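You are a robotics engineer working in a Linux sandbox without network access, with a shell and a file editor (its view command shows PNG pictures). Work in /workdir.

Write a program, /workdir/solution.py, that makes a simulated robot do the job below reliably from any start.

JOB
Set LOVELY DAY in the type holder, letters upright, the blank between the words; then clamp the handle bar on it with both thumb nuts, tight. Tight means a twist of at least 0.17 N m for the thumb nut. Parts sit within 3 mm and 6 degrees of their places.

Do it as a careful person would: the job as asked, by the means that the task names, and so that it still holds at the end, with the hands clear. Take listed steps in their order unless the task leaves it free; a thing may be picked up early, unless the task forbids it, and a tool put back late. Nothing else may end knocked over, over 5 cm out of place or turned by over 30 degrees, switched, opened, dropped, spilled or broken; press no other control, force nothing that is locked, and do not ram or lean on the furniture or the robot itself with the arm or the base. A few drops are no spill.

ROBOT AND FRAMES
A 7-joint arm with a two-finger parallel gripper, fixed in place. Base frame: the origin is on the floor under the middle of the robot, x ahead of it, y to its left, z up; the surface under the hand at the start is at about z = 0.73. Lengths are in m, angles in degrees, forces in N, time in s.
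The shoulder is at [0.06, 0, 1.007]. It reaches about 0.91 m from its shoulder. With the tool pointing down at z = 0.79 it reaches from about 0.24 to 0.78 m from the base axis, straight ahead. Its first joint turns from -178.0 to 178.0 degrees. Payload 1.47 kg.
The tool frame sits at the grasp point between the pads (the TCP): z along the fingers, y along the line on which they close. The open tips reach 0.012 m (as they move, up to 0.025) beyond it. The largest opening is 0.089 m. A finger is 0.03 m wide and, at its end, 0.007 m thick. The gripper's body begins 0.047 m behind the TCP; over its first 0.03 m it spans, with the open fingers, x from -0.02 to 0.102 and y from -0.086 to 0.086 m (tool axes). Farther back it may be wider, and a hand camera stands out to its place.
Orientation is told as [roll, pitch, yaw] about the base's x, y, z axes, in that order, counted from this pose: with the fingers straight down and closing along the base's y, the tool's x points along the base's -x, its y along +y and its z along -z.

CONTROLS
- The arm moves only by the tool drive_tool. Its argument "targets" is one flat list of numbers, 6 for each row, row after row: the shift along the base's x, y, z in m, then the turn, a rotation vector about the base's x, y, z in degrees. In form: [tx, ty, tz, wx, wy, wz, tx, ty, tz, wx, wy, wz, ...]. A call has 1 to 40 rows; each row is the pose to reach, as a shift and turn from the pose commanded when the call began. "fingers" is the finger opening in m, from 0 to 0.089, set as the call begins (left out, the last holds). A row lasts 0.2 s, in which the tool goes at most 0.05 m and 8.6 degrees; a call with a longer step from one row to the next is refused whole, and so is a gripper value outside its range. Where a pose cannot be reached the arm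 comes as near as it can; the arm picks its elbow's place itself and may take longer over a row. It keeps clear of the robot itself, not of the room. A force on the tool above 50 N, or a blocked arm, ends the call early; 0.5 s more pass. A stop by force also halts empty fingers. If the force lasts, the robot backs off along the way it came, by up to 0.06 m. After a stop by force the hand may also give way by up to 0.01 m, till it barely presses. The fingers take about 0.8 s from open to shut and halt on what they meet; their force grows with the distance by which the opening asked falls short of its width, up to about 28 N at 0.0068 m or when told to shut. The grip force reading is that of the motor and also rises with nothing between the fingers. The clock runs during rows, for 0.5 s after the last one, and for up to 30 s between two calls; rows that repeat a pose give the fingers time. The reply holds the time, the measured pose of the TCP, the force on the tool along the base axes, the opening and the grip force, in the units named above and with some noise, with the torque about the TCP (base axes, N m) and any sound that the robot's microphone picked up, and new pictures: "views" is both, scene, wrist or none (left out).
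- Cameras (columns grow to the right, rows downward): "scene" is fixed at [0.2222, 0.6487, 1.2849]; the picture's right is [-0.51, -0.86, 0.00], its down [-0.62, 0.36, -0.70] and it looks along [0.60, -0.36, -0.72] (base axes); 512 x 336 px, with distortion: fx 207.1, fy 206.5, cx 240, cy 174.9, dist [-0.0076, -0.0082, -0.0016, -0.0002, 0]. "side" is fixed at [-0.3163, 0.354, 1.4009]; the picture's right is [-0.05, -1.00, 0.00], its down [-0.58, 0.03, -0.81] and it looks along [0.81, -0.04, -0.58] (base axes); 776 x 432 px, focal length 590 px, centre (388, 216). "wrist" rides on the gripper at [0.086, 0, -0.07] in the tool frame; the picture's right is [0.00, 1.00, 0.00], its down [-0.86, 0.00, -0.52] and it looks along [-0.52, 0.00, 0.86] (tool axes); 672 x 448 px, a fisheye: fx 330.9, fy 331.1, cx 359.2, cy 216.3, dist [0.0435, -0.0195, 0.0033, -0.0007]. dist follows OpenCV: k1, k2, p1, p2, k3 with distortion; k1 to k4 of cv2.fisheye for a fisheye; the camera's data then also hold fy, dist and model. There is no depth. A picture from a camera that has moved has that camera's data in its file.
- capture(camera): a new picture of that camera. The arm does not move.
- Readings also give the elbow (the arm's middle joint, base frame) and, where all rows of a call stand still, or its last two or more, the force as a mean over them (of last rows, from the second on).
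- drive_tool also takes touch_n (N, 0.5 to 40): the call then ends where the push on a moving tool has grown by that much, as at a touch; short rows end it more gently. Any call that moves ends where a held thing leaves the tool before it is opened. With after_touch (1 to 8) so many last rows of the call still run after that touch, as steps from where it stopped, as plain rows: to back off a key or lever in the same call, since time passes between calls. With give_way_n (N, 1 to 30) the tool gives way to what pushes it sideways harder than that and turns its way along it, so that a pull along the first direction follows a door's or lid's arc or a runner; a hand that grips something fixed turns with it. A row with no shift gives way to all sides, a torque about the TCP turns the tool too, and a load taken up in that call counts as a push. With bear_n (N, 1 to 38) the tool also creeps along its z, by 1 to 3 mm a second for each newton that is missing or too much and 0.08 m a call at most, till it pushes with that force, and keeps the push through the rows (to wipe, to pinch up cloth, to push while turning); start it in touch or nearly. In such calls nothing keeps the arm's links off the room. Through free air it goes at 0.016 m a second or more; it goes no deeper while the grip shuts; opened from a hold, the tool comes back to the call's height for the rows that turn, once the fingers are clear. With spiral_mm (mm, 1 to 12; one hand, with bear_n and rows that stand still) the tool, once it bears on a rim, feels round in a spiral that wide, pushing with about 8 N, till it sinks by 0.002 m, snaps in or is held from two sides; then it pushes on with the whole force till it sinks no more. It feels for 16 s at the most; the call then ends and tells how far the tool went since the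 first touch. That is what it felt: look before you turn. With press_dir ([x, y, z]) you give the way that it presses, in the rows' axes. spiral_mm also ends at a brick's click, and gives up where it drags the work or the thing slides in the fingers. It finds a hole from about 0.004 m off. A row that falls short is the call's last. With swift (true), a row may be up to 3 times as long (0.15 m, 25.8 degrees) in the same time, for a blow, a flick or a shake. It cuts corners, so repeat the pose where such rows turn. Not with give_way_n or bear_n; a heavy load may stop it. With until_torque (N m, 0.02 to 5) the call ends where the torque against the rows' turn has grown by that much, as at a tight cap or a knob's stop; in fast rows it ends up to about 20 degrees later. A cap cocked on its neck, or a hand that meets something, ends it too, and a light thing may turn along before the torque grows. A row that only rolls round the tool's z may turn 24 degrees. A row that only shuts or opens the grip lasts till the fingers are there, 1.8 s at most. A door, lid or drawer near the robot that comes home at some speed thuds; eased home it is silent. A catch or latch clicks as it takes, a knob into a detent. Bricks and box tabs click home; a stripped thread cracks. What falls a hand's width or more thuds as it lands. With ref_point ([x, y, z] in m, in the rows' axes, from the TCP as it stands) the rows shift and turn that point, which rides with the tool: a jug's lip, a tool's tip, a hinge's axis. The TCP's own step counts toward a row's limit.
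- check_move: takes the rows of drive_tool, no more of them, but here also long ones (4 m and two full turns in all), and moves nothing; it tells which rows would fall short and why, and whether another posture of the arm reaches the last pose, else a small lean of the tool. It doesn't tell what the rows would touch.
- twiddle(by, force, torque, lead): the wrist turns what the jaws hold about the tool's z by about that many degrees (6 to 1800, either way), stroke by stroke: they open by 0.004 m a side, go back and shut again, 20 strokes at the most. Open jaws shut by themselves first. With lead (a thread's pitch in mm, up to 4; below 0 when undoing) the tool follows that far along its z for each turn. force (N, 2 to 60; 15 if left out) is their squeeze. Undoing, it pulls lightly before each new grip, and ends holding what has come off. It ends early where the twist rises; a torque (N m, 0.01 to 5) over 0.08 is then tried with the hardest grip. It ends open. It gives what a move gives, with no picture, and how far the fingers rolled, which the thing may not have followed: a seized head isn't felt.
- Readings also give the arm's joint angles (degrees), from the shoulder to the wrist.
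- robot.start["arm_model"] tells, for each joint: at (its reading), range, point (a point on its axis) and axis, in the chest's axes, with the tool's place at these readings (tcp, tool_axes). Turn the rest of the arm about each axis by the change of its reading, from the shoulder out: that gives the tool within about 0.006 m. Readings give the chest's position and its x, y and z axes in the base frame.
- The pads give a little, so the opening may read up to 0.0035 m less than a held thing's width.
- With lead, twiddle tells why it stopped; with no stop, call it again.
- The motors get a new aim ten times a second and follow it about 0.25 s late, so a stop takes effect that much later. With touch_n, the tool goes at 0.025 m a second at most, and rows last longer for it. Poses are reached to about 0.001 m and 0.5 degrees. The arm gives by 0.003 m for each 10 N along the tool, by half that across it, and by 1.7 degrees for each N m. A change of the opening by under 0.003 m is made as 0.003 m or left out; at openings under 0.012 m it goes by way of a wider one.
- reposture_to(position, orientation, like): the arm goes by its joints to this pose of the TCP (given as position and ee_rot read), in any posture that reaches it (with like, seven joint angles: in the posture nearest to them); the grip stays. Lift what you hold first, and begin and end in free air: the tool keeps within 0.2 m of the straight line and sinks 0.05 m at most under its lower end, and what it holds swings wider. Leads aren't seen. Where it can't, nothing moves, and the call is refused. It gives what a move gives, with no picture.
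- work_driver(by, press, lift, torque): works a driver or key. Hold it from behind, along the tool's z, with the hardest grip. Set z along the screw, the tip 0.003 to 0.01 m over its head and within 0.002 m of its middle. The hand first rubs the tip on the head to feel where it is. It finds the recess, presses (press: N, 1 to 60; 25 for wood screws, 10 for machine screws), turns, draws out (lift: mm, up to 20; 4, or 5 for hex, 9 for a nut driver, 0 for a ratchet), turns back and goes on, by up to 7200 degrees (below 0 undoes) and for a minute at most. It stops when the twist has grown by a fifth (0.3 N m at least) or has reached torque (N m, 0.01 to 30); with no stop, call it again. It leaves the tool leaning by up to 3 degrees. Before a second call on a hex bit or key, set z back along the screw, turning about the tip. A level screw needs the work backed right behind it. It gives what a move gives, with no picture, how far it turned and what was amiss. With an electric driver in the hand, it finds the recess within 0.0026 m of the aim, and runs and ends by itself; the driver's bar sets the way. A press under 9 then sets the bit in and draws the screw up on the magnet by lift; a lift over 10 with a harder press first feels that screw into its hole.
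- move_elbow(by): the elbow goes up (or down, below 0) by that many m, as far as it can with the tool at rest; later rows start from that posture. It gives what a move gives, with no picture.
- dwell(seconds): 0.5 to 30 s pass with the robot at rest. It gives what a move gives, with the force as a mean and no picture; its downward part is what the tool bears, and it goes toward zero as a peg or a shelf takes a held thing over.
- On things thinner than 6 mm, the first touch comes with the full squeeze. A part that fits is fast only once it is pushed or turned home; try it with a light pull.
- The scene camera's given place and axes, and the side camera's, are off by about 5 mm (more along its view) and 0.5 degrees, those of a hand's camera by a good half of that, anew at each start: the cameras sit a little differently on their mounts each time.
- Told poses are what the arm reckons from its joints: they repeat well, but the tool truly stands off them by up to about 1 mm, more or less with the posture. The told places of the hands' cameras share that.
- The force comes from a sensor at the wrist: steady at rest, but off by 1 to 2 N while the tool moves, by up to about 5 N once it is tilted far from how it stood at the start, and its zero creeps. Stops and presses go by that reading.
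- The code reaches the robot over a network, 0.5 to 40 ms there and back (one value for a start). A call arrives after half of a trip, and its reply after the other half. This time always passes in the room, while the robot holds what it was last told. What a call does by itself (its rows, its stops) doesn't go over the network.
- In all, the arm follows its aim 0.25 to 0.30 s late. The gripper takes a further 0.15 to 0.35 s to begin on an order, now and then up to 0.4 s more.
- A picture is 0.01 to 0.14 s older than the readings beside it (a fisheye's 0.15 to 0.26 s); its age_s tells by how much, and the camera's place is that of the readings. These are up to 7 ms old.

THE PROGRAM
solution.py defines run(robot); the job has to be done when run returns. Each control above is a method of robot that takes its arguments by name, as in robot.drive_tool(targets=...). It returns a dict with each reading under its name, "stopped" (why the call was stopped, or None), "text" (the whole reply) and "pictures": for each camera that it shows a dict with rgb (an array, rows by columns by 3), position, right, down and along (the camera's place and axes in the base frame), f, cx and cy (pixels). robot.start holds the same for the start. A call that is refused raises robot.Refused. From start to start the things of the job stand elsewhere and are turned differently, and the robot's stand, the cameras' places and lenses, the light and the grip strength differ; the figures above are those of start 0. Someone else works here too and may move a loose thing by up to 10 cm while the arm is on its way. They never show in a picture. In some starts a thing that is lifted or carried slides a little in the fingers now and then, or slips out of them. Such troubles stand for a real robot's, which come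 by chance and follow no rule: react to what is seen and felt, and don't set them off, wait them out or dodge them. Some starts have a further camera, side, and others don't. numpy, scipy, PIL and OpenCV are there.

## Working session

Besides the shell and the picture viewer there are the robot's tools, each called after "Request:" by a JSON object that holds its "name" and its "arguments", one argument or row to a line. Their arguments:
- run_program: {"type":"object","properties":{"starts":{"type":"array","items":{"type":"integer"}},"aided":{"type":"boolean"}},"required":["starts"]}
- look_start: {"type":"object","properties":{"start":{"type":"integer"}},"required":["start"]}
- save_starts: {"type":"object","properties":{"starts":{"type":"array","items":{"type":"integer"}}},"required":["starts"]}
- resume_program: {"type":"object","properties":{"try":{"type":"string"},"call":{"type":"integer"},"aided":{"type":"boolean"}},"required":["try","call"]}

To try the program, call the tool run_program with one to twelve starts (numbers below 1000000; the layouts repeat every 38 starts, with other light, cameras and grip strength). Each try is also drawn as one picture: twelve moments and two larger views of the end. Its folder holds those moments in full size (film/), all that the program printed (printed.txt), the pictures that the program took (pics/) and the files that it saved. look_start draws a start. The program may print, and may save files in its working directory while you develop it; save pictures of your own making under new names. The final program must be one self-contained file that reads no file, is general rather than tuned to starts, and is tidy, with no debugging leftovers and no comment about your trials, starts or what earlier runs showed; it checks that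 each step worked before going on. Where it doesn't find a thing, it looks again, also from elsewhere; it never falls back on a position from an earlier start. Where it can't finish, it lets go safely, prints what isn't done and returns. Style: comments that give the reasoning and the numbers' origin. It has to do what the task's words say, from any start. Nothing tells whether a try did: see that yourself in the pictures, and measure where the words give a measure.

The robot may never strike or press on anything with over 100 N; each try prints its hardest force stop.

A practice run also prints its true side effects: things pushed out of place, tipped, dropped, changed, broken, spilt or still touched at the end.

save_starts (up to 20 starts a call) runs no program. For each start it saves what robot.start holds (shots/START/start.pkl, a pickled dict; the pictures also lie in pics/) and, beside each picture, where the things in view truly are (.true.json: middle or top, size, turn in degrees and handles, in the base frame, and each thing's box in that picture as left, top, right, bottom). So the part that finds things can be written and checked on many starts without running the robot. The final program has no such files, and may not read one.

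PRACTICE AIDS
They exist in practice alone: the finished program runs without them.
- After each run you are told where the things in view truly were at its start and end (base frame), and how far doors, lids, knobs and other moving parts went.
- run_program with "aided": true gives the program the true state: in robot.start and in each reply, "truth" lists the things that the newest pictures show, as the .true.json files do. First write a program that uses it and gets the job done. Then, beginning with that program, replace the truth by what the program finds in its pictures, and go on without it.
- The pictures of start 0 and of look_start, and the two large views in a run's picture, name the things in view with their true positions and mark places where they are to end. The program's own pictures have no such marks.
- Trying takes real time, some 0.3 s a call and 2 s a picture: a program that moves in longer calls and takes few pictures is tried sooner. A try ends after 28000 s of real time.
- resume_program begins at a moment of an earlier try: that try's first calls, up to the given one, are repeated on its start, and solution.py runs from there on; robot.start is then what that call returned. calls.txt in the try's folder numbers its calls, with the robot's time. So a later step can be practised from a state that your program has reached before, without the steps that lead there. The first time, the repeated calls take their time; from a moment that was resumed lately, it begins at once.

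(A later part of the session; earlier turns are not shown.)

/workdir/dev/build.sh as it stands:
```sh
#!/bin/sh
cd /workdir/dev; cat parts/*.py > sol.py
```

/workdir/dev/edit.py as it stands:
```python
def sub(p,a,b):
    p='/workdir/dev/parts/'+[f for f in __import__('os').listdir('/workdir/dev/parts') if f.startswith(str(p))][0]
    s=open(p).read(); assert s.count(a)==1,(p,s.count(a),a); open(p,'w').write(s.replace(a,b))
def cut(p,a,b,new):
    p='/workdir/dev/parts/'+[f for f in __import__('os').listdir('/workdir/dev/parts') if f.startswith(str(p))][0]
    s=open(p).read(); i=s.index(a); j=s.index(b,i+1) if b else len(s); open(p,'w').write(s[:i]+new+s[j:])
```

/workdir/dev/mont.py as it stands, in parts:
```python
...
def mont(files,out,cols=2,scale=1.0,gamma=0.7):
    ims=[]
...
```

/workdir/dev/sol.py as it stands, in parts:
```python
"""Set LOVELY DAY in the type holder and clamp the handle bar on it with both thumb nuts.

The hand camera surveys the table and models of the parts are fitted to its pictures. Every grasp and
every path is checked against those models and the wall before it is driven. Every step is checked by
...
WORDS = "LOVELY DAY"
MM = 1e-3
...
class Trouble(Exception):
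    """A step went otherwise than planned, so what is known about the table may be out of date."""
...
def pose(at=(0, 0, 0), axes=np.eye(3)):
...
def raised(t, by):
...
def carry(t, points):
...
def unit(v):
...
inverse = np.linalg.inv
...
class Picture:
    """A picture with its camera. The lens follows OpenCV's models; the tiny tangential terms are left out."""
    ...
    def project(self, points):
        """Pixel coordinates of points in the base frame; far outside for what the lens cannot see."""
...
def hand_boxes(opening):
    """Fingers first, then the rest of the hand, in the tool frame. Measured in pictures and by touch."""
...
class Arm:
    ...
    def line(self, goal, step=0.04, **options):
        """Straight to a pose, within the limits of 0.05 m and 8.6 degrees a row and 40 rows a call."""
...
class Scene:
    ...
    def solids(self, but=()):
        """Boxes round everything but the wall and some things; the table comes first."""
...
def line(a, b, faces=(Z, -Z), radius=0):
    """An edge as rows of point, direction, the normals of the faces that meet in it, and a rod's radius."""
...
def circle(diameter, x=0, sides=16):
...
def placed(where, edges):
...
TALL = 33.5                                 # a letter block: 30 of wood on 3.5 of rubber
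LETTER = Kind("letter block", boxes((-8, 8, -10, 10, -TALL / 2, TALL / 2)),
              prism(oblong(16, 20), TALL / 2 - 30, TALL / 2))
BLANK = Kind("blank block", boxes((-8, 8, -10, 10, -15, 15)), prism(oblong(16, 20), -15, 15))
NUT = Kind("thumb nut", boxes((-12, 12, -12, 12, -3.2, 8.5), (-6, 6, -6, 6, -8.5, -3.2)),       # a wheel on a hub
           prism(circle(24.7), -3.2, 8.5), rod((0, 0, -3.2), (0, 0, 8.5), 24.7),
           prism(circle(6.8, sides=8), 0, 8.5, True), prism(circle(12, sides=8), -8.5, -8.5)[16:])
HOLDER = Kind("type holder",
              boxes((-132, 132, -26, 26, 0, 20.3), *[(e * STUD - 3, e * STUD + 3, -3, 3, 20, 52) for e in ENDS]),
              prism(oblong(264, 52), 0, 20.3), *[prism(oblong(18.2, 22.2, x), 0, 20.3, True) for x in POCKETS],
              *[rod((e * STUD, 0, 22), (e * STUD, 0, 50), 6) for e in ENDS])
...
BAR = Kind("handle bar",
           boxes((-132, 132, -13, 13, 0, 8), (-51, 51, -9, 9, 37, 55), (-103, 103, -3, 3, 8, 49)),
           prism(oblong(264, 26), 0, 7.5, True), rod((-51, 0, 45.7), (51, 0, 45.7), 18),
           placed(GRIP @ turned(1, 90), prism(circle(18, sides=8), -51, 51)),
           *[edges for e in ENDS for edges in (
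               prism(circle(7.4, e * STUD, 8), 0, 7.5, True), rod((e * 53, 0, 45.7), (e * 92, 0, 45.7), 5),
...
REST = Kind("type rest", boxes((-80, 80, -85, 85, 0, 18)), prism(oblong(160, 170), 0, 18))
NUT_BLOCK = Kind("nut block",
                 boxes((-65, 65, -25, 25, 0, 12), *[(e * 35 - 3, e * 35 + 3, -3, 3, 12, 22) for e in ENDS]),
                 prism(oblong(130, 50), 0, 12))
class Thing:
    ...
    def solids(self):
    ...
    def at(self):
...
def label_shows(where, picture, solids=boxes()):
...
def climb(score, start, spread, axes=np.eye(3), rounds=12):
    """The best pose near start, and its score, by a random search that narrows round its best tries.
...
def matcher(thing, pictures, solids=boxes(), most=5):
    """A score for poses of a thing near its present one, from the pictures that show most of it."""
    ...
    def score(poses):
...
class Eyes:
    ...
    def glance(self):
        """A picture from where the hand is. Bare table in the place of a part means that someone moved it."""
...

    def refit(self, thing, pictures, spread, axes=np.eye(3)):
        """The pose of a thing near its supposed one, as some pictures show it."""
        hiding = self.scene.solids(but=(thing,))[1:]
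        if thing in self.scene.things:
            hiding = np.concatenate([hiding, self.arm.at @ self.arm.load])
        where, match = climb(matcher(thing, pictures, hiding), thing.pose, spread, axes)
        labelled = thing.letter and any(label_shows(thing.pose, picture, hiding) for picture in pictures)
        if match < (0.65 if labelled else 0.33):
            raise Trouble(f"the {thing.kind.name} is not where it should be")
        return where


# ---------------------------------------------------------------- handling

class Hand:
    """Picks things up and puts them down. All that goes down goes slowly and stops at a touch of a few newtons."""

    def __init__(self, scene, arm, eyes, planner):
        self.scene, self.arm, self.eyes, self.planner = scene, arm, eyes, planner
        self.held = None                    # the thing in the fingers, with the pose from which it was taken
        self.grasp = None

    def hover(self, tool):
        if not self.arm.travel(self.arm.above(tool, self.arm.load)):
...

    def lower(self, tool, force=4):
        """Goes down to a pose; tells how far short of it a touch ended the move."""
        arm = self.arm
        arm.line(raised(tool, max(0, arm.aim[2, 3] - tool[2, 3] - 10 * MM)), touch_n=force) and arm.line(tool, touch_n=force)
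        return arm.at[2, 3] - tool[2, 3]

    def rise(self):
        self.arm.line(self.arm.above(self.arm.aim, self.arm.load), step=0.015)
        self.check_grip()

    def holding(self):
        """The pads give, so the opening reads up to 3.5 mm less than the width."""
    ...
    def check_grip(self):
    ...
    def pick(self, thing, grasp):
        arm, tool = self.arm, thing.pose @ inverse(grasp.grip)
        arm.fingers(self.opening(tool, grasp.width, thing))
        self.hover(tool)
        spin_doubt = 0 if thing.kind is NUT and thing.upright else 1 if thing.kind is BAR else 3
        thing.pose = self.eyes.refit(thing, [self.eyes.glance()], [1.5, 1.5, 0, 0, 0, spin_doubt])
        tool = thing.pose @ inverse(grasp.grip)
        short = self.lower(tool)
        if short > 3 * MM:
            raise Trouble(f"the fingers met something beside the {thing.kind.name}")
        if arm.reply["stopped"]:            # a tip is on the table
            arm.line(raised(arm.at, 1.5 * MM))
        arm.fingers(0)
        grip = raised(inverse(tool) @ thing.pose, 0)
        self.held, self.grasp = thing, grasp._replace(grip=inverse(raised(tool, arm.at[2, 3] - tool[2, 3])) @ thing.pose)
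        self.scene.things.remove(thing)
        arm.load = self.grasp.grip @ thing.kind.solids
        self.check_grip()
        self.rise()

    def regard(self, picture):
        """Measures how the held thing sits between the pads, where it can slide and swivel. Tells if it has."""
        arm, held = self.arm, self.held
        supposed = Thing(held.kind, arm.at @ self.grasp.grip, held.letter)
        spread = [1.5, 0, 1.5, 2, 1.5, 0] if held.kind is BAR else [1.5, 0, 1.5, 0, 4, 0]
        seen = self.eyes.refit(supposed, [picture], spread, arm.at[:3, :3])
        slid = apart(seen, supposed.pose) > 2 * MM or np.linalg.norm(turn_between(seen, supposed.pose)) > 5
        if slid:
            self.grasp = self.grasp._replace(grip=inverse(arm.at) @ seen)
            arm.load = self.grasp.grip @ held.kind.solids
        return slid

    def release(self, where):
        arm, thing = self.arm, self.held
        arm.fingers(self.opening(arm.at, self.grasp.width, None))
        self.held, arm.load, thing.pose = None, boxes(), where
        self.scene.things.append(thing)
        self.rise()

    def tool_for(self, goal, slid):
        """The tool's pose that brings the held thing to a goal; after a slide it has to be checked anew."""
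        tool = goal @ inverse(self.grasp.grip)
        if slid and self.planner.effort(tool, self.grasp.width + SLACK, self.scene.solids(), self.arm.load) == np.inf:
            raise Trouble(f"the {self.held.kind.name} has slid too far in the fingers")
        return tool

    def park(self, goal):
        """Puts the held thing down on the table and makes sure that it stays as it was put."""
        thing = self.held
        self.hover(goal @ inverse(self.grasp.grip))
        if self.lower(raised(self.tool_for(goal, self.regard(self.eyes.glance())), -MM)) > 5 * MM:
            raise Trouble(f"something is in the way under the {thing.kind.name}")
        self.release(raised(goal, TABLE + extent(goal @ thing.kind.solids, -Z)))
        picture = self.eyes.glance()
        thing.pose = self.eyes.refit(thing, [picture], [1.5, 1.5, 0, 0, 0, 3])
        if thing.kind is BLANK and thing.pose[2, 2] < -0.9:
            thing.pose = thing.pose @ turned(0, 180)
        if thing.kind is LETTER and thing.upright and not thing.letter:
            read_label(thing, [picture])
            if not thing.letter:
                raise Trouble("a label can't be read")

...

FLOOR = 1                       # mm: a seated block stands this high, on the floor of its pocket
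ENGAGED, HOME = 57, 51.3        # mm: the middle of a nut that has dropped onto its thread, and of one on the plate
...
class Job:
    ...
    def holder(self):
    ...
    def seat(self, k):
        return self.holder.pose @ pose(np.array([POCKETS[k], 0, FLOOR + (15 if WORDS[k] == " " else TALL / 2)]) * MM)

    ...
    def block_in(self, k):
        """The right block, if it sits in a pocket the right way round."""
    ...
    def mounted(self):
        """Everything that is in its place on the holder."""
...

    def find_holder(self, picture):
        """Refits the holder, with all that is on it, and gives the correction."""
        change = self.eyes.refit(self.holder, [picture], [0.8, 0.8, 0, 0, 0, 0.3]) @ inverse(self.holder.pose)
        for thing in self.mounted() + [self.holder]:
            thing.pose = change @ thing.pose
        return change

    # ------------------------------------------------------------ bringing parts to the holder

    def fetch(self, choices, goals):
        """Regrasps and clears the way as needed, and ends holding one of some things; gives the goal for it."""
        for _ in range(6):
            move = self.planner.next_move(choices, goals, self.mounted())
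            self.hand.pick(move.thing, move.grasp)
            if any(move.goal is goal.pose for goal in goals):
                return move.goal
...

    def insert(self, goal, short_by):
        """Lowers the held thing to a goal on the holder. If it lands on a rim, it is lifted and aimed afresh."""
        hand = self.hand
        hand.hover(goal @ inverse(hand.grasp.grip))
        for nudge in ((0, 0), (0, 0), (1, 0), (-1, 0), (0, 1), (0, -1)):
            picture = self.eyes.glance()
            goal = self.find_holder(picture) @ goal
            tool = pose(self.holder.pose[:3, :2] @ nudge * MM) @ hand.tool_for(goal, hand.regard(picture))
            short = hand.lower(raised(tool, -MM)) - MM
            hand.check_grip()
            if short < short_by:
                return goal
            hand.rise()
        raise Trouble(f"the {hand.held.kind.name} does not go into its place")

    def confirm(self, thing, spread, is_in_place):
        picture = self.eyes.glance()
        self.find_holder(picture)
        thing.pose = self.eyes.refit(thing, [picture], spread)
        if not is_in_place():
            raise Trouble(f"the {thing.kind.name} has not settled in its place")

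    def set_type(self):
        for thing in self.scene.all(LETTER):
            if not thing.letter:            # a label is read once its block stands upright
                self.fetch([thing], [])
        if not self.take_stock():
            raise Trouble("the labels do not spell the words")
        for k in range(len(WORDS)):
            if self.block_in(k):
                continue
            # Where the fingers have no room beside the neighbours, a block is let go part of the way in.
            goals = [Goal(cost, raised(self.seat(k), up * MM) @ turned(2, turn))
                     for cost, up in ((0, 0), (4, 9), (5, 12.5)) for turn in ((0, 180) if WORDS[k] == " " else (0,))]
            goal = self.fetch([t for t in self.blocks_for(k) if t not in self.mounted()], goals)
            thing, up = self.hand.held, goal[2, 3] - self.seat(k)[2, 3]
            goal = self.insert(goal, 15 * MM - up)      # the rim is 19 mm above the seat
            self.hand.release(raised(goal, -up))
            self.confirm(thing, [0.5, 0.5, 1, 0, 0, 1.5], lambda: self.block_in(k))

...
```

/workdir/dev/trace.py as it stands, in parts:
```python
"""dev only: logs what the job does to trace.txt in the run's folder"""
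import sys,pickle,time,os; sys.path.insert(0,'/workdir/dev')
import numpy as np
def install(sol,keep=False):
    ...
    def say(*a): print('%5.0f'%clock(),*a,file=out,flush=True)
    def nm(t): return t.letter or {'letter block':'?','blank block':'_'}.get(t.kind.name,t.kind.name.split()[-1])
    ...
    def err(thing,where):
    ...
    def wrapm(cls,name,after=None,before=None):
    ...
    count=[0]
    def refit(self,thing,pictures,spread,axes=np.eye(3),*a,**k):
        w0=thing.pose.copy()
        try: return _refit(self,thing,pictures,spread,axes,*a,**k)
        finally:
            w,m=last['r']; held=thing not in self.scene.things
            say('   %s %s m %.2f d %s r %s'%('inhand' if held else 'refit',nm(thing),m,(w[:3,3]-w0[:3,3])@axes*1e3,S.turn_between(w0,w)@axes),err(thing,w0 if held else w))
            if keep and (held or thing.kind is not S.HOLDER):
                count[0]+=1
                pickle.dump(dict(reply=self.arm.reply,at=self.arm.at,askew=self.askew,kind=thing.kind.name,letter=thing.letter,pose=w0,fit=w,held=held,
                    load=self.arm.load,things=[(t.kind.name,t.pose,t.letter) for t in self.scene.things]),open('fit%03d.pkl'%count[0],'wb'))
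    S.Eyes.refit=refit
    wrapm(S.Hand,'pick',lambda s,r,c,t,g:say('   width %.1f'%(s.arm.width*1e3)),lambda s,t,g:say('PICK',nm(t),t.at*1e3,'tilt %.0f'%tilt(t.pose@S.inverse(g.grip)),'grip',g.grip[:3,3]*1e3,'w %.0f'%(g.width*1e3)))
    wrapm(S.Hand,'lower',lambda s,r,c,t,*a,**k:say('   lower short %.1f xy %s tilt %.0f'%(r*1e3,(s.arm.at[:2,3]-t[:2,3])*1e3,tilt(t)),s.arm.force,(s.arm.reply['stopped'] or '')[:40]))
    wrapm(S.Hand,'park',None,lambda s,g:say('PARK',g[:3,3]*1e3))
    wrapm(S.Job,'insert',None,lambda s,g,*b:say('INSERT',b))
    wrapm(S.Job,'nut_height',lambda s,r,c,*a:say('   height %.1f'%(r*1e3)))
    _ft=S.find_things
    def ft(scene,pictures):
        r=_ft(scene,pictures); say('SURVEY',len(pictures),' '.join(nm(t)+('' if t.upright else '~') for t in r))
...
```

```bash
cd /workdir; cat > dev/fv.py <<'EOF'
"""view a saved fit"""
import sys,pickle,glob; sys.path.insert(0,'/workdir/dev')
from sol import *
np.set_printoptions(precision=2,suppress=True,linewidth=200)
KINDS={k.name:k for k in (LETTER,BLANK,NUT,HOLDER,BAR,REST,NUT_BLOCK)}
def load(f):
    d=pickle.load(open(f,'rb'))
    p=Picture(d['reply']['pictures']['wrist'],d['at']@hand_boxes(d['reply']['width'])); p.eye=p.told@d['askew']
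    d['pic']=p; d['rgb']=np.asarray(d['reply']['pictures']['wrist']['rgb'])
    d['things']=[Thing(KINDS[k],w,l) for k,w,l in d['things']]
    d['thing']=Thing(KINDS[d['kind']],d['pose'],d['letter'])
    return d
def crop(d,centre,half,scale,overlays=(),gamma=0.6):
    p=d['pic']; u,v=p.project(np.array(centre)); x0,y0=int(u-half[0]),int(v-half[1])
    M=np.array([[scale,0,-x0*scale+(scale-1)/2],[0,scale,-y0*scale+(scale-1)/2]],float)
    im=cv2.warpAffine((255*(d['rgb'][...,::-1]/255.)**gamma).astype(np.uint8),M,(int(2*half[0]*scale),int(2*half[1]*scale)),flags=cv2.INTER_CUBIC)
    for pts,col in overlays:
        for q in p.project(pts):
            q=M@[q[0],q[1],1]
            if abs(q).max()<5000: cv2.circle(im,(int(q[0]*8),int(q[1]*8)),10,col,-1,cv2.LINE_AA,3)
    return im
def edgepts(kind,where,p):
    e=placed(where,kind.edges); view=p.eye[:3,3]-e[:,:3]
    f=np.maximum((view*e[:,6:9]).sum(1),(view*e[:,9:12]).sum(1))>0
    return (e[:,:3]+e[:,12:]*unit(np.cross(e[:,3:6],view)))[f]
EOF
cat > /tmp/v1.py <<'EOF'
import sys; sys.path.insert(0,'/workdir/dev')
from fv import *
from mont import mont
ims=[]
fs=[f for f in sorted(glob.glob('/workdir/runs/022_start41/fit*.pkl')) if pickle.load(open(f,'rb'))['held']]
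print(fs)
for f in (fs[0],fs[-2]):
    d=load(f); h=[t for t in d['things'] if t.kind is HOLDER][0]
    tr=[t for t in d['reply']['truth'] if t['name']=='type holder'][0]; print(tr,h.at)
    ims.append(crop(d,carry(d['at'],(0.06,0,0.1)),(70,165),4))
    ims.append(crop(d,carry(d['at'],(0.06,0,0.1)),(70,165),4,[(edgepts(HOLDER,h.pose,d['pic']),(0,255,0))]))
mont(ims,'/tmp/a.png',4,0.8,1)
EOF
python /tmp/v1.py
```

```text
['/workdir/runs/022_start41/fit002.pkl', '/workdir/runs/022_start41/fit005.pkl', '/workdir/runs/022_start41/fit006.pkl', '/workdir/runs/022_start41/fit009.pkl', '/workdir/runs/022_start41/fit012.pkl', '/workdir/runs/022_start41/fit015.pkl', '/workdir/runs/022_start41/fit018.pkl', '/workdir/runs/022_start41/fit019.pkl', '/workdir/runs/022_start41/fit020.pkl', '/workdir/runs/022_start41/fit021.pkl', '/workdir/runs/022_start41/fit022.pkl', '/workdir/runs/022_start41/fit023.pkl']
{'name': 'type holder', 'centre': [0.418, -0.138, 0.756], 'size': [0.264, 0.052, 0.052], 'yaw': 129.0, 'tilt': 0, 'foot_top_z': [0.73, 0.782]} [ 0.42 -0.14  0.73]
{'name': 'type holder', 'centre': [0.418, -0.138, 0.756], 'size': [0.264, 0.052, 0.052], 'yaw': 129.0, 'tilt': 0, 'foot_top_z': [0.73, 0.782]} [ 0.42 -0.14  0.73]
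```

View /tmp/a.png

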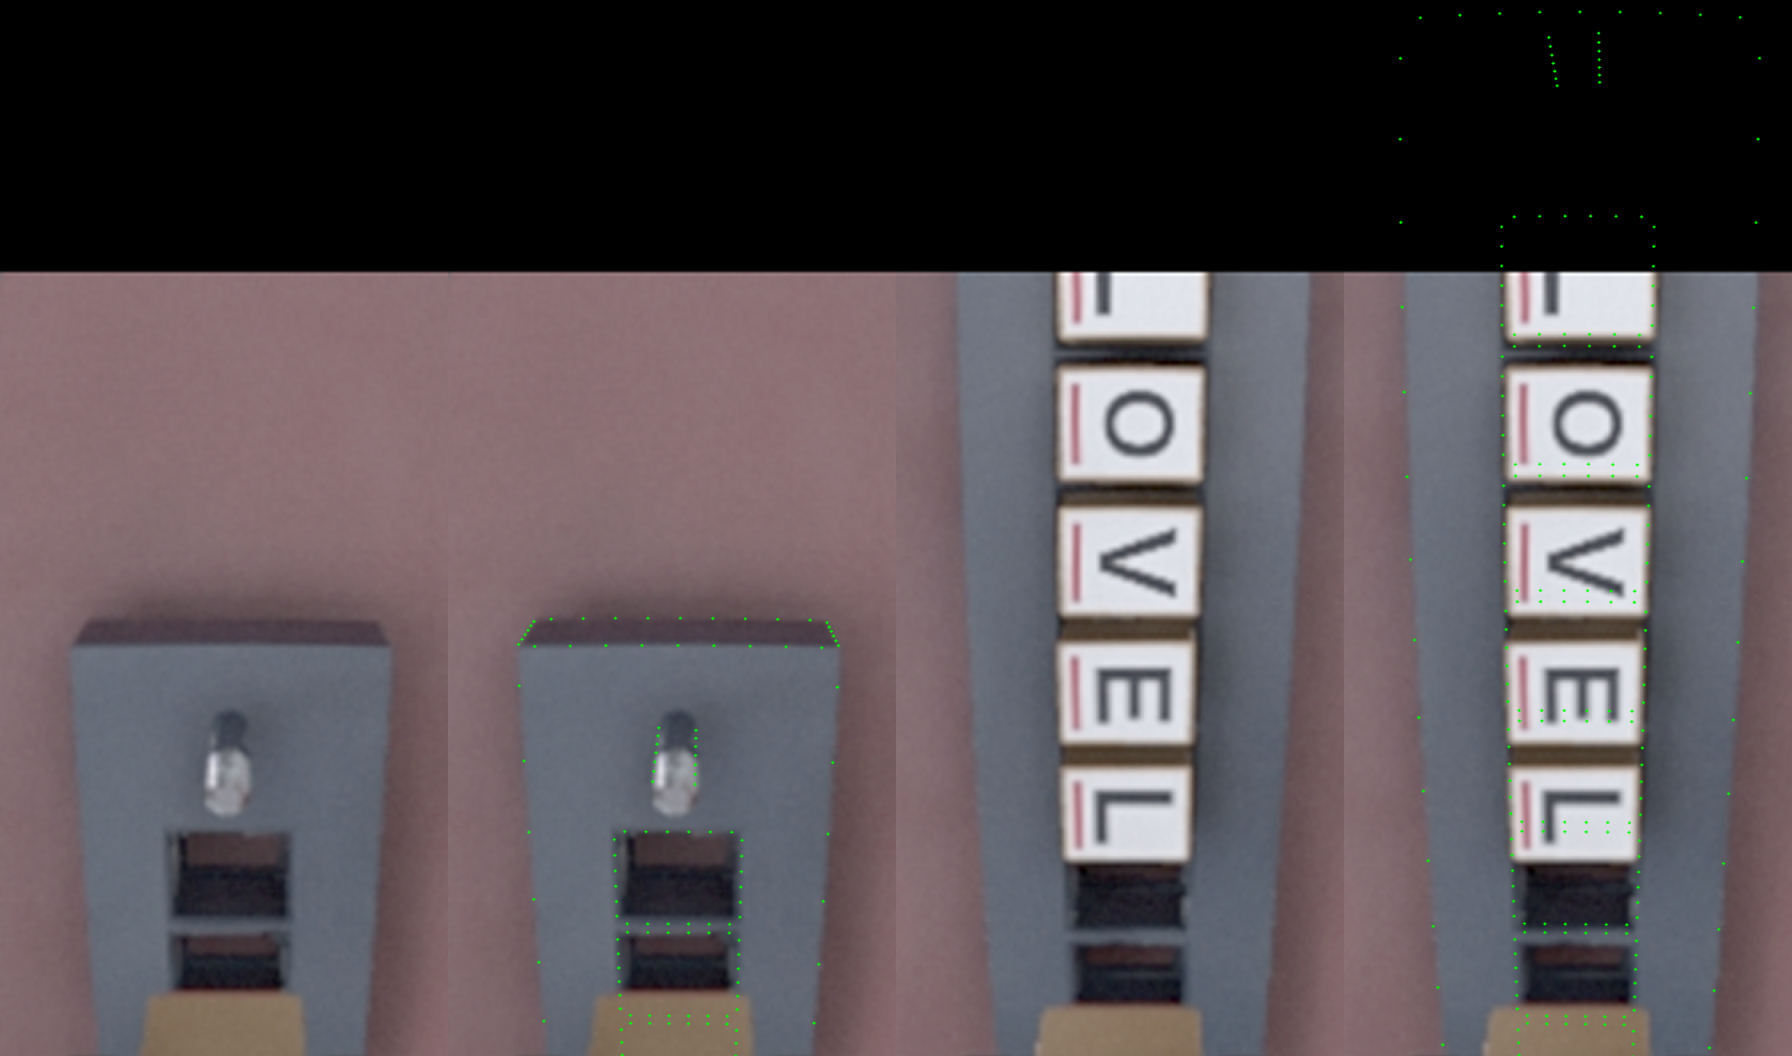

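```bash
cd /workdir; cat > /tmp/v2.py <<'EOF'
import sys; sys.path.insert(0,'/workdir/dev')
from fv import *
from mont import mont
ims=[]
for s in (39,41,44):
    fs=[f for f in sorted(glob.glob('/workdir/runs/022_start%d/fit*.pkl'%s)) if pickle.load(open(f,'rb'))['held']]
    for f in [fs[i] for i in {39:(0,1,2,8),41:(0,3,5,6),44:(0,2,4,6)}[s]]:
        d=load(f); t=d['thing']
        ims.append(crop(d,t.at,(42,52),4.5,[(edgepts(t.kind,t.pose,d['pic']),(0,255,0))]))
mont(ims,'/tmp/a.png',4,1,1)
EOF
python /tmp/v2.py
```

```text
(no output)
```

View /tmp/a.png

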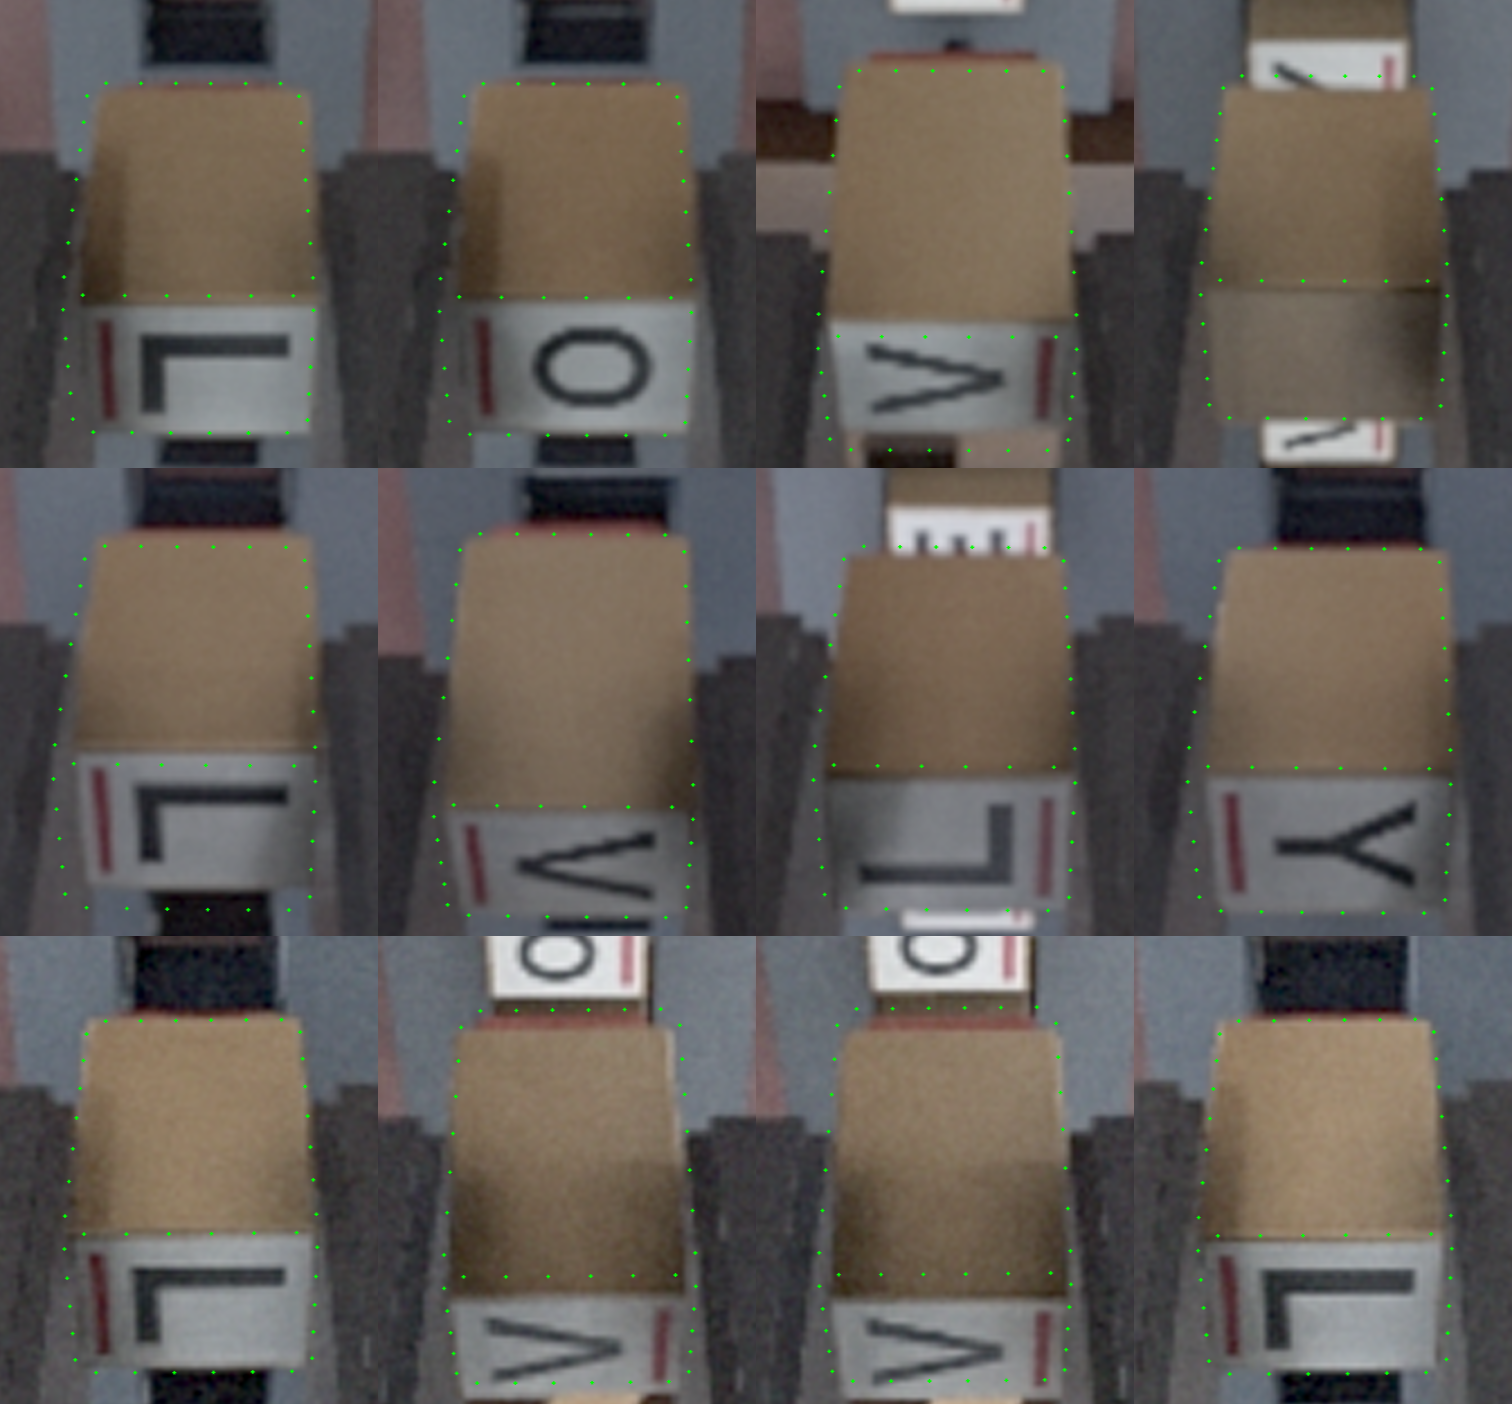

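```bash
cd /workdir/dev
python - <<'EOF'
from edit import *
cut(70,'    def refit(self','# ---------------------------------------------------------------- handling','''    def refit(self, thing, pictures, spread, riders=()):
        """The pose of a thing near its supposed one, as some pictures show it.

        Letters that ride on it count too, since their labels are far sharper marks than any edge.
        """
        def hiding(part):
            return np.concatenate([self.scene.solids(but=(part,))[1:], self.arm.at @ self.arm.load])

        def labelled(part):
            return part.letter and any(label_shows(part.pose, picture, hiding(part)) for picture in pictures)

        parts = [thing] + list(filter(labelled, riders))
        scores = [(matcher(part, pictures, hiding(part)), inverse(thing.pose) @ part.pose) for part in parts]
        where, match = climb(lambda poses: np.mean([score(poses @ at) for score, at in scores], 0), thing.pose, spread)
        if match < (0.65 if labelled(thing) else 0.33):
            raise Trouble(f"the {thing.kind.name} is not where it should be")
        return where


''')
cut(70,'    def lower(self','    def rise(self','''    def lower(self, tool):
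        """Goes down to a pose; tells how far short of it a touch ended the move.

        The arm's joints lag by up to 1 mm. That is measured just above the depth of a pocket and made good.
        """
        arm = self.arm
        if arm.line(raised(tool, min(24 * MM, arm.aim[2, 3] - tool[2, 3])), touch_n=GENTLE):
            lag = carry(arm.at - arm.aim, (0, 0, 40 * MM)) * [1, 1, 0]
            arm.line(pose(-lag) @ tool, touch_n=GENTLE)
        return arm.at[2, 3] - tool[2, 3]

    def ease_in(self, tool):
        """Lowers the held thing into a close fit. Where it rubs, it goes on from where the chamfer has led it."""
        short, before = self.lower(tool), np.inf
        while self.arm.reply["stopped"] and MM < short < before - MM and self.holding():
            self.arm.line(raised(self.arm.at, -short), touch_n=1.5 * GENTLE)
            short, before = self.arm.at[2, 3] - tool[2, 3], short
        self.check_grip()
        return short

''')
sub(70,'''class Hand:
''','''GENTLE = 4          # N: twice the force sensor's error in motion, and too little to shift the loose holder


class Hand:
''')
cut(70,'        grip = raised(inverse(tool)','        self.scene.things.remove','''        self.held, self.grasp = thing, grasp._replace(grip=inverse(arm.at) @ thing.pose)
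        self.grasp.grip[1, 3] = grasp.grip[1, 3]        # the pads have centred it
''')
cut(70,'    def regard(self','    def release(self','')
cut(70,'    def tool_for(self','    def park(self','''    def tool_for(self, goal):
        return goal @ inverse(self.grasp.grip)

''')
sub(70,'''        self.hover(goal @ inverse(self.grasp.grip))
        if self.lower(raised(self.tool_for(goal, self.regard(self.eyes.glance())), -MM)) > 5 * MM:''','''        self.hover(self.tool_for(goal))
        self.eyes.glance()
        if self.lower(raised(self.tool_for(goal), -MM)) > 10 * MM:''')
sub(80,'''FLOOR = 1                       # mm: a seated block stands this high, on the floor of its pocket''','''TYPE_HEIGHT = 34.5              # mm: the top of a seated block, whose wood rests on a ledge in its pocket''')
sub(80,'FLOOR + (15 if WORDS[k] == " " else TALL / 2)','TYPE_HEIGHT - (15 if WORDS[k] == " " else TALL / 2)')
cut(80,'    def find_holder(self','    # ------------------------------------------------------------ bringing','''    def find_holder(self, picture):
        """Refits the holder, with all that is on it, and gives the correction."""
        seated = [k for k in range(len(WORDS)) if self.block_in(k)]
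        for k in seated:
            self.block_in(k).pose = self.seat(k)
        change = self.eyes.refit(self.holder, [picture], [0.8, 0.8, 0, 0, 0, 0.3], self.mounted())
        change = change @ inverse(self.holder.pose)
        for thing in self.mounted() + [self.holder]:
            thing.pose = change @ thing.pose
        return change

''')
cut(80,'    def insert(self','    def confirm(self','''    def insert(self, goal, short_by):
        """Lowers the held thing to a goal on the holder. If it lands on a rim, it is lifted and aimed afresh."""
        hand = self.hand
        hand.hover(hand.tool_for(goal))
        for nudge in ((0, 0), (1.2, 0), (-1.2, 0), (0, 1.2), (0, -1.2)):
            goal = self.find_holder(self.eyes.glance()) @ goal
            tool = pose(self.holder.pose[:3, :2] @ nudge * MM) @ hand.tool_for(goal)
            if hand.ease_in(raised(tool, -MM)) - MM < short_by:
                return goal
            hand.rise()
        raise Trouble(f"the {hand.held.kind.name} does not go into its place")

''')
sub(80,'''        picture = self.eyes.glance()
        self.find_holder(picture)
        thing.pose = self.eyes.refit(thing, [picture], spread)
        if not''','''        thing.pose = self.eyes.refit(thing, [self.eyes.glance()], spread)
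        if not''')
sub(80,'15 * MM - up)','14 * MM - up)')
sub(80,'self.confirm(thing, [0.5, 0.5, 1, 0, 0, 1.5]','self.confirm(thing, [0.5, 0.5, 0.5, 0, 0, 1.5]')
EOF
python - <<'EOF'
s=open('/workdir/dev/trace.py').read()
s=s.replace("def refit(self,thing,pictures,spread,axes=np.eye(3),*a,**k):\n        w0=thing.pose.copy()\n        try: return _refit(self,thing,pictures,spread,axes,*a,**k)","def refit(self,thing,pictures,spread,*a,**k):\n        w0=thing.pose.copy(); axes=np.eye(3)\n        try: return _refit(self,thing,pictures,spread,*a,**k)")
s=s.replace("if keep and (held or thing.kind is not S.HOLDER):","if keep:")
s=s.replace("load=self.arm.load,","load=self.arm.load,grip=G['J'].hand.grasp and G['J'].hand.grasp.grip,holding=G['J'].hand.held and (G['J'].hand.held.kind.name,G['J'].hand.held.letter),")
s=s.replace("    wrapm(S.Hand,'park'","""    def glanced(s,r,c):
        h=G['J'].hand
        if h.held and s.arm.reply.get('truth'): say('   held',nm(h.held),err(h.held,s.arm.at@h.grasp.grip),'toolx',s.arm.at[:3,0])
    wrapm(S.Eyes,'glance',glanced)
    wrapm(S.Hand,'ease_in',lambda s,r,c,t:say('   eased %.1f xy %s'%(r*1e3,(s.arm.at[:2,3]-t[:2,3])*1e3),s.arm.force))
    wrapm(S.Hand,'park'""")
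s=s.replace("    wrapm(S.Job,'insert',None,lambda s,g,*b:say('INSERT',b))\n","")
s=s.replace("lambda s,r,c,t,g:say('   width %.1f'%(s.arm.width*1e3))","None")
open('/workdir/dev/trace.py','w').write(s)
EOF
sh build.sh; cat > ../solution.py <<'EOF'
import sys; sys.path.insert(0,'/workdir/dev')
import importlib.util as u
sp=u.spec_from_file_location('devtrace','/workdir/dev/trace.py'); m=u.module_from_spec(sp); sp.loader.exec_module(m)
import sol
m.install(sol,keep=True)
sol.MISHAPS=3
run=sol.run
EOF
```

```text
(no output)
```

Request:
{"name": "run_program", "arguments": {
  "starts": [39,41,44],
  "aided": true
}}

```text
start 39: the program ran to its end; ended at 714 s after 384 calls; force stops 0; side effects: none; picture: runs/023_start39/film.png
truly, at the start (base frame, m): type holder middle [0.562, 0.221, 0.756], turned -45.0 degrees; letter block middle [0.613, 0.321, 0.747], turned -59.0 degrees; letter block middle [0.347, 0.208, 0.747], turned 132.0 degrees; letter block middle [0.685, 0.094, 0.747], turned 80.0 degrees; blank block middle [0.266, 0.415, 0.745], turned 35.0 degrees; letter block middle [0.519, 0.183, 0.747], turned 141.0 degrees; letter block middle [0.366, 0.258, 0.747], turned 161.0 degrees; letter block middle [0.56, 0.111, 0.747], turned -180.0 degrees; letter block middle [0.554, 0.348, 0.747], turned 139.0 degrees; letter block middle [0.513, 0.491, 0.747], turned -179.0 degrees; letter block middle [0.538, 0.06, 0.747], turned -81.0 degrees; handle bar middle [0.74, 0.215, 0.757], turned 141.0 degrees; thumb nut middle [0.853, 0.058, 0.738], turned -133.0 degrees; thumb nut middle [0.602, -0.009, 0.738], turned 162.0 degrees; type rest middle [0.408, 0.391, 0.739], turned -45.0 degrees
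truly, at the end (base frame, m): type holder middle [0.562, 0.221, 0.756], turned -45.0 degrees; letter block middle [0.612, 0.171, 0.748], turned -45.0 degrees; letter block middle [0.626, 0.157, 0.748], turned -45.0 degrees; letter block middle [0.541, 0.243, 0.748], turned -45.0 degrees; blank block middle [0.583, 0.2, 0.749], turned -45.0 degrees; letter block middle [0.555, 0.228, 0.748], turned -45.0 degrees; letter block middle [0.598, 0.185, 0.748], turned -45.0 degrees; letter block middle [0.512, 0.27, 0.748], turned -45.0 degrees; letter block middle [0.569, 0.214, 0.748], turned -44.0 degrees; letter block middle [0.527, 0.256, 0.748], turned -46.0 degrees; letter block middle [0.499, 0.284, 0.748], turned -45.0 degrees; handle bar middle [0.741, 0.216, 0.757], turned 141.0 degrees; thumb nut middle [0.853, 0.058, 0.738], turned -133.0 degrees; thumb nut middle [0.602, -0.009, 0.738], turned 162.0 degrees; nut block middle [0.744, 0.055, 0.741], turned -45.0 degrees; type rest middle [0.408, 0.391, 0.739], turned -45.0 degrees
Looking again: the arm was held up on its way.
Looking again: a label can't be read.
Looking again: the type holder is not where it should be.
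Not done: laying the handle bar on it, starting the thumb nuts, tightening them.

start 41: the program ran to its end; ended at 4313 s after 2890 calls; force stops 0; side effects: none; picture: runs/023_start41/film.png
truly, at the start (base frame, m): type holder middle [0.418, -0.138, 0.756], turned 129.0 degrees; letter block middle [0.298, 0.15, 0.747], turned 90.0 degrees; letter block middle [0.537, 0.019, 0.747], turned 3.0 degrees; letter block middle [0.347, 0.104, 0.747], turned -103.0 degrees; blank block middle [0.605, 0.212, 0.745], turned -35.0 degrees; letter block middle [0.569, -0.018, 0.747], turned -103.0 degrees; letter block middle [0.612, 0.009, 0.747], turned -15.0 degrees; letter block middle [0.359, 0.054, 0.747], turned 116.0 degrees; letter block middle [0.402, 0.027, 0.747], turned -65.0 degrees; letter block middle [0.633, 0.289, 0.747], turned -16.0 degrees; letter block middle [0.534, 0.311, 0.747], turned -172.0 degrees; handle bar middle [0.624, -0.194, 0.757], turned -94.0 degrees; thumb nut middle [0.54, -0.29, 0.738], turned -38.0 degrees; thumb nut middle [0.456, -0.43, 0.738], turned 159.0 degrees; nut block middle [0.465, -0.337, 0.741], turned -90.0 degrees; light switch rocker middle [0.686, -0.55, 1.143], turned to 7.0 degrees (shut -7.0, open 7.0)
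truly, at the end (base frame, m): type holder middle [0.425, -0.132, 0.756], turned 132.0 degrees; letter block middle [0.472, -0.184, 0.748], turned -48.0 degrees; letter block middle [0.432, -0.14, 0.748], turned -48.0 degrees; letter block middle [0.405, -0.11, 0.748], turned -48.0 degrees; blank block middle [0.445, -0.154, 0.749], turned 132.0 degrees; letter block middle [0.418, -0.125, 0.748], turned -48.0 degrees; letter block middle [0.458, -0.169, 0.748], turned -49.0 degrees; letter block middle [0.378, -0.08, 0.748], turned -48.0 degrees; letter block middle [0.485, -0.199, 0.748], turned -48.0 degrees; letter block middle [0.391, -0.095, 0.748], turned -48.0 degrees; letter block middle [0.365, -0.066, 0.748], turned -48.0 degrees; handle bar middle [0.424, -0.132, 0.792], turned 132.0 degrees; thumb nut middle [0.504, -0.22, 0.781], turned -167.0 degrees; thumb nut middle [0.346, -0.044, 0.781], turned -53.0 degrees; nut block middle [0.465, -0.337, 0.741], turned -90.0 degrees; type rest middle [0.465, 0.138, 0.739], turned -90.0 degrees
truly, parts that move: light switch rocker turns from -7 (shut) to 7 (open) degrees: 7 at the start, 7 to 7 on the way, 7 at the end
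Looking again: the blank block has not settled in its place.
Looking again: the arm was held up on its way.
Looking again: the thumb nuts do not get tight.
Not done: tightening them.

start 44: the program ran to its end; ended at 610 s after 322 calls; force stops 0; side effects: none; picture: runs/023_start44/film.png
truly, at the start (base frame, m): type holder middle [0.513, 0.209, 0.756], turned -46.0 degrees; letter block middle [0.156, 0.392, 0.747], turned -173.0 degrees; letter block middle [0.443, 0.182, 0.747], turned -106.0 degrees; letter block middle [0.475, 0.332, 0.747], turned -52.0 degrees; blank block middle [0.385, 0.341, 0.745], turned -149.0 degrees; letter block middle [0.226, 0.255, 0.747], turned -140.0 degrees; letter block middle [0.624, 0.187, 0.747], turned -158.0 degrees; letter block middle [0.464, 0.05, 0.747], turned 48.0 degrees; letter block middle [0.35, 0.214, 0.747], turned 161.0 degrees; letter block middle [0.5, 0.447, 0.747], turned 164.0 degrees; letter block middle [0.096, 0.398, 0.747], turned -95.0 degrees; handle bar middle [0.544, 0.334, 0.757], turned -42.0 degrees; thumb nut middle [0.614, 0.376, 0.738], turned 157.0 degrees; thumb nut middle [0.513, 0.092, 0.738], turned 122.0 degrees; nut block middle [0.638, 0.09, 0.741], turned -45.0 degrees
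truly, at the end (base frame, m): type holder middle [0.513, 0.209, 0.756], turned -47.0 degrees; letter block middle [0.633, -0.076, 0.747], turned -149.0 degrees; letter block middle [0.615, -0.086, 0.747], turned -150.0 degrees; letter block middle [0.493, 0.231, 0.748], turned -47.0 degrees; blank block middle [0.391, 0.162, 0.745], turned -123.0 degrees; letter block middle [0.451, 0.275, 0.748], turned -47.0 degrees; letter block middle [0.139, 0.544, 0.747], turned 30.0 degrees; letter block middle [0.465, 0.26, 0.748], turned -46.0 degrees; letter block middle [0.383, 0.146, 0.747], turned 59.0 degrees; letter block middle [0.479, 0.246, 0.748], turned -47.0 degrees; letter block middle [0.372, 0.13, 0.747], turned 58.0 degrees; handle bar middle [0.544, 0.334, 0.757], turned -42.0 degrees; thumb nut middle [0.614, 0.376, 0.738], turned 157.0 degrees; thumb nut middle [0.513, 0.092, 0.738], turned 122.0 degrees; nut block middle [0.638, 0.09, 0.741], turned -45.0 degrees; type rest middle [0.302, 0.426, 0.739], turned -45.0 degrees
Looking again: the line does not read as it should.
Looking again: the letter block is not in the fingers.
Looking again: the letter block is no longer where it was.
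Not done: setting the type, laying the handle bar on it, starting the thumb nuts, tightening them.
```

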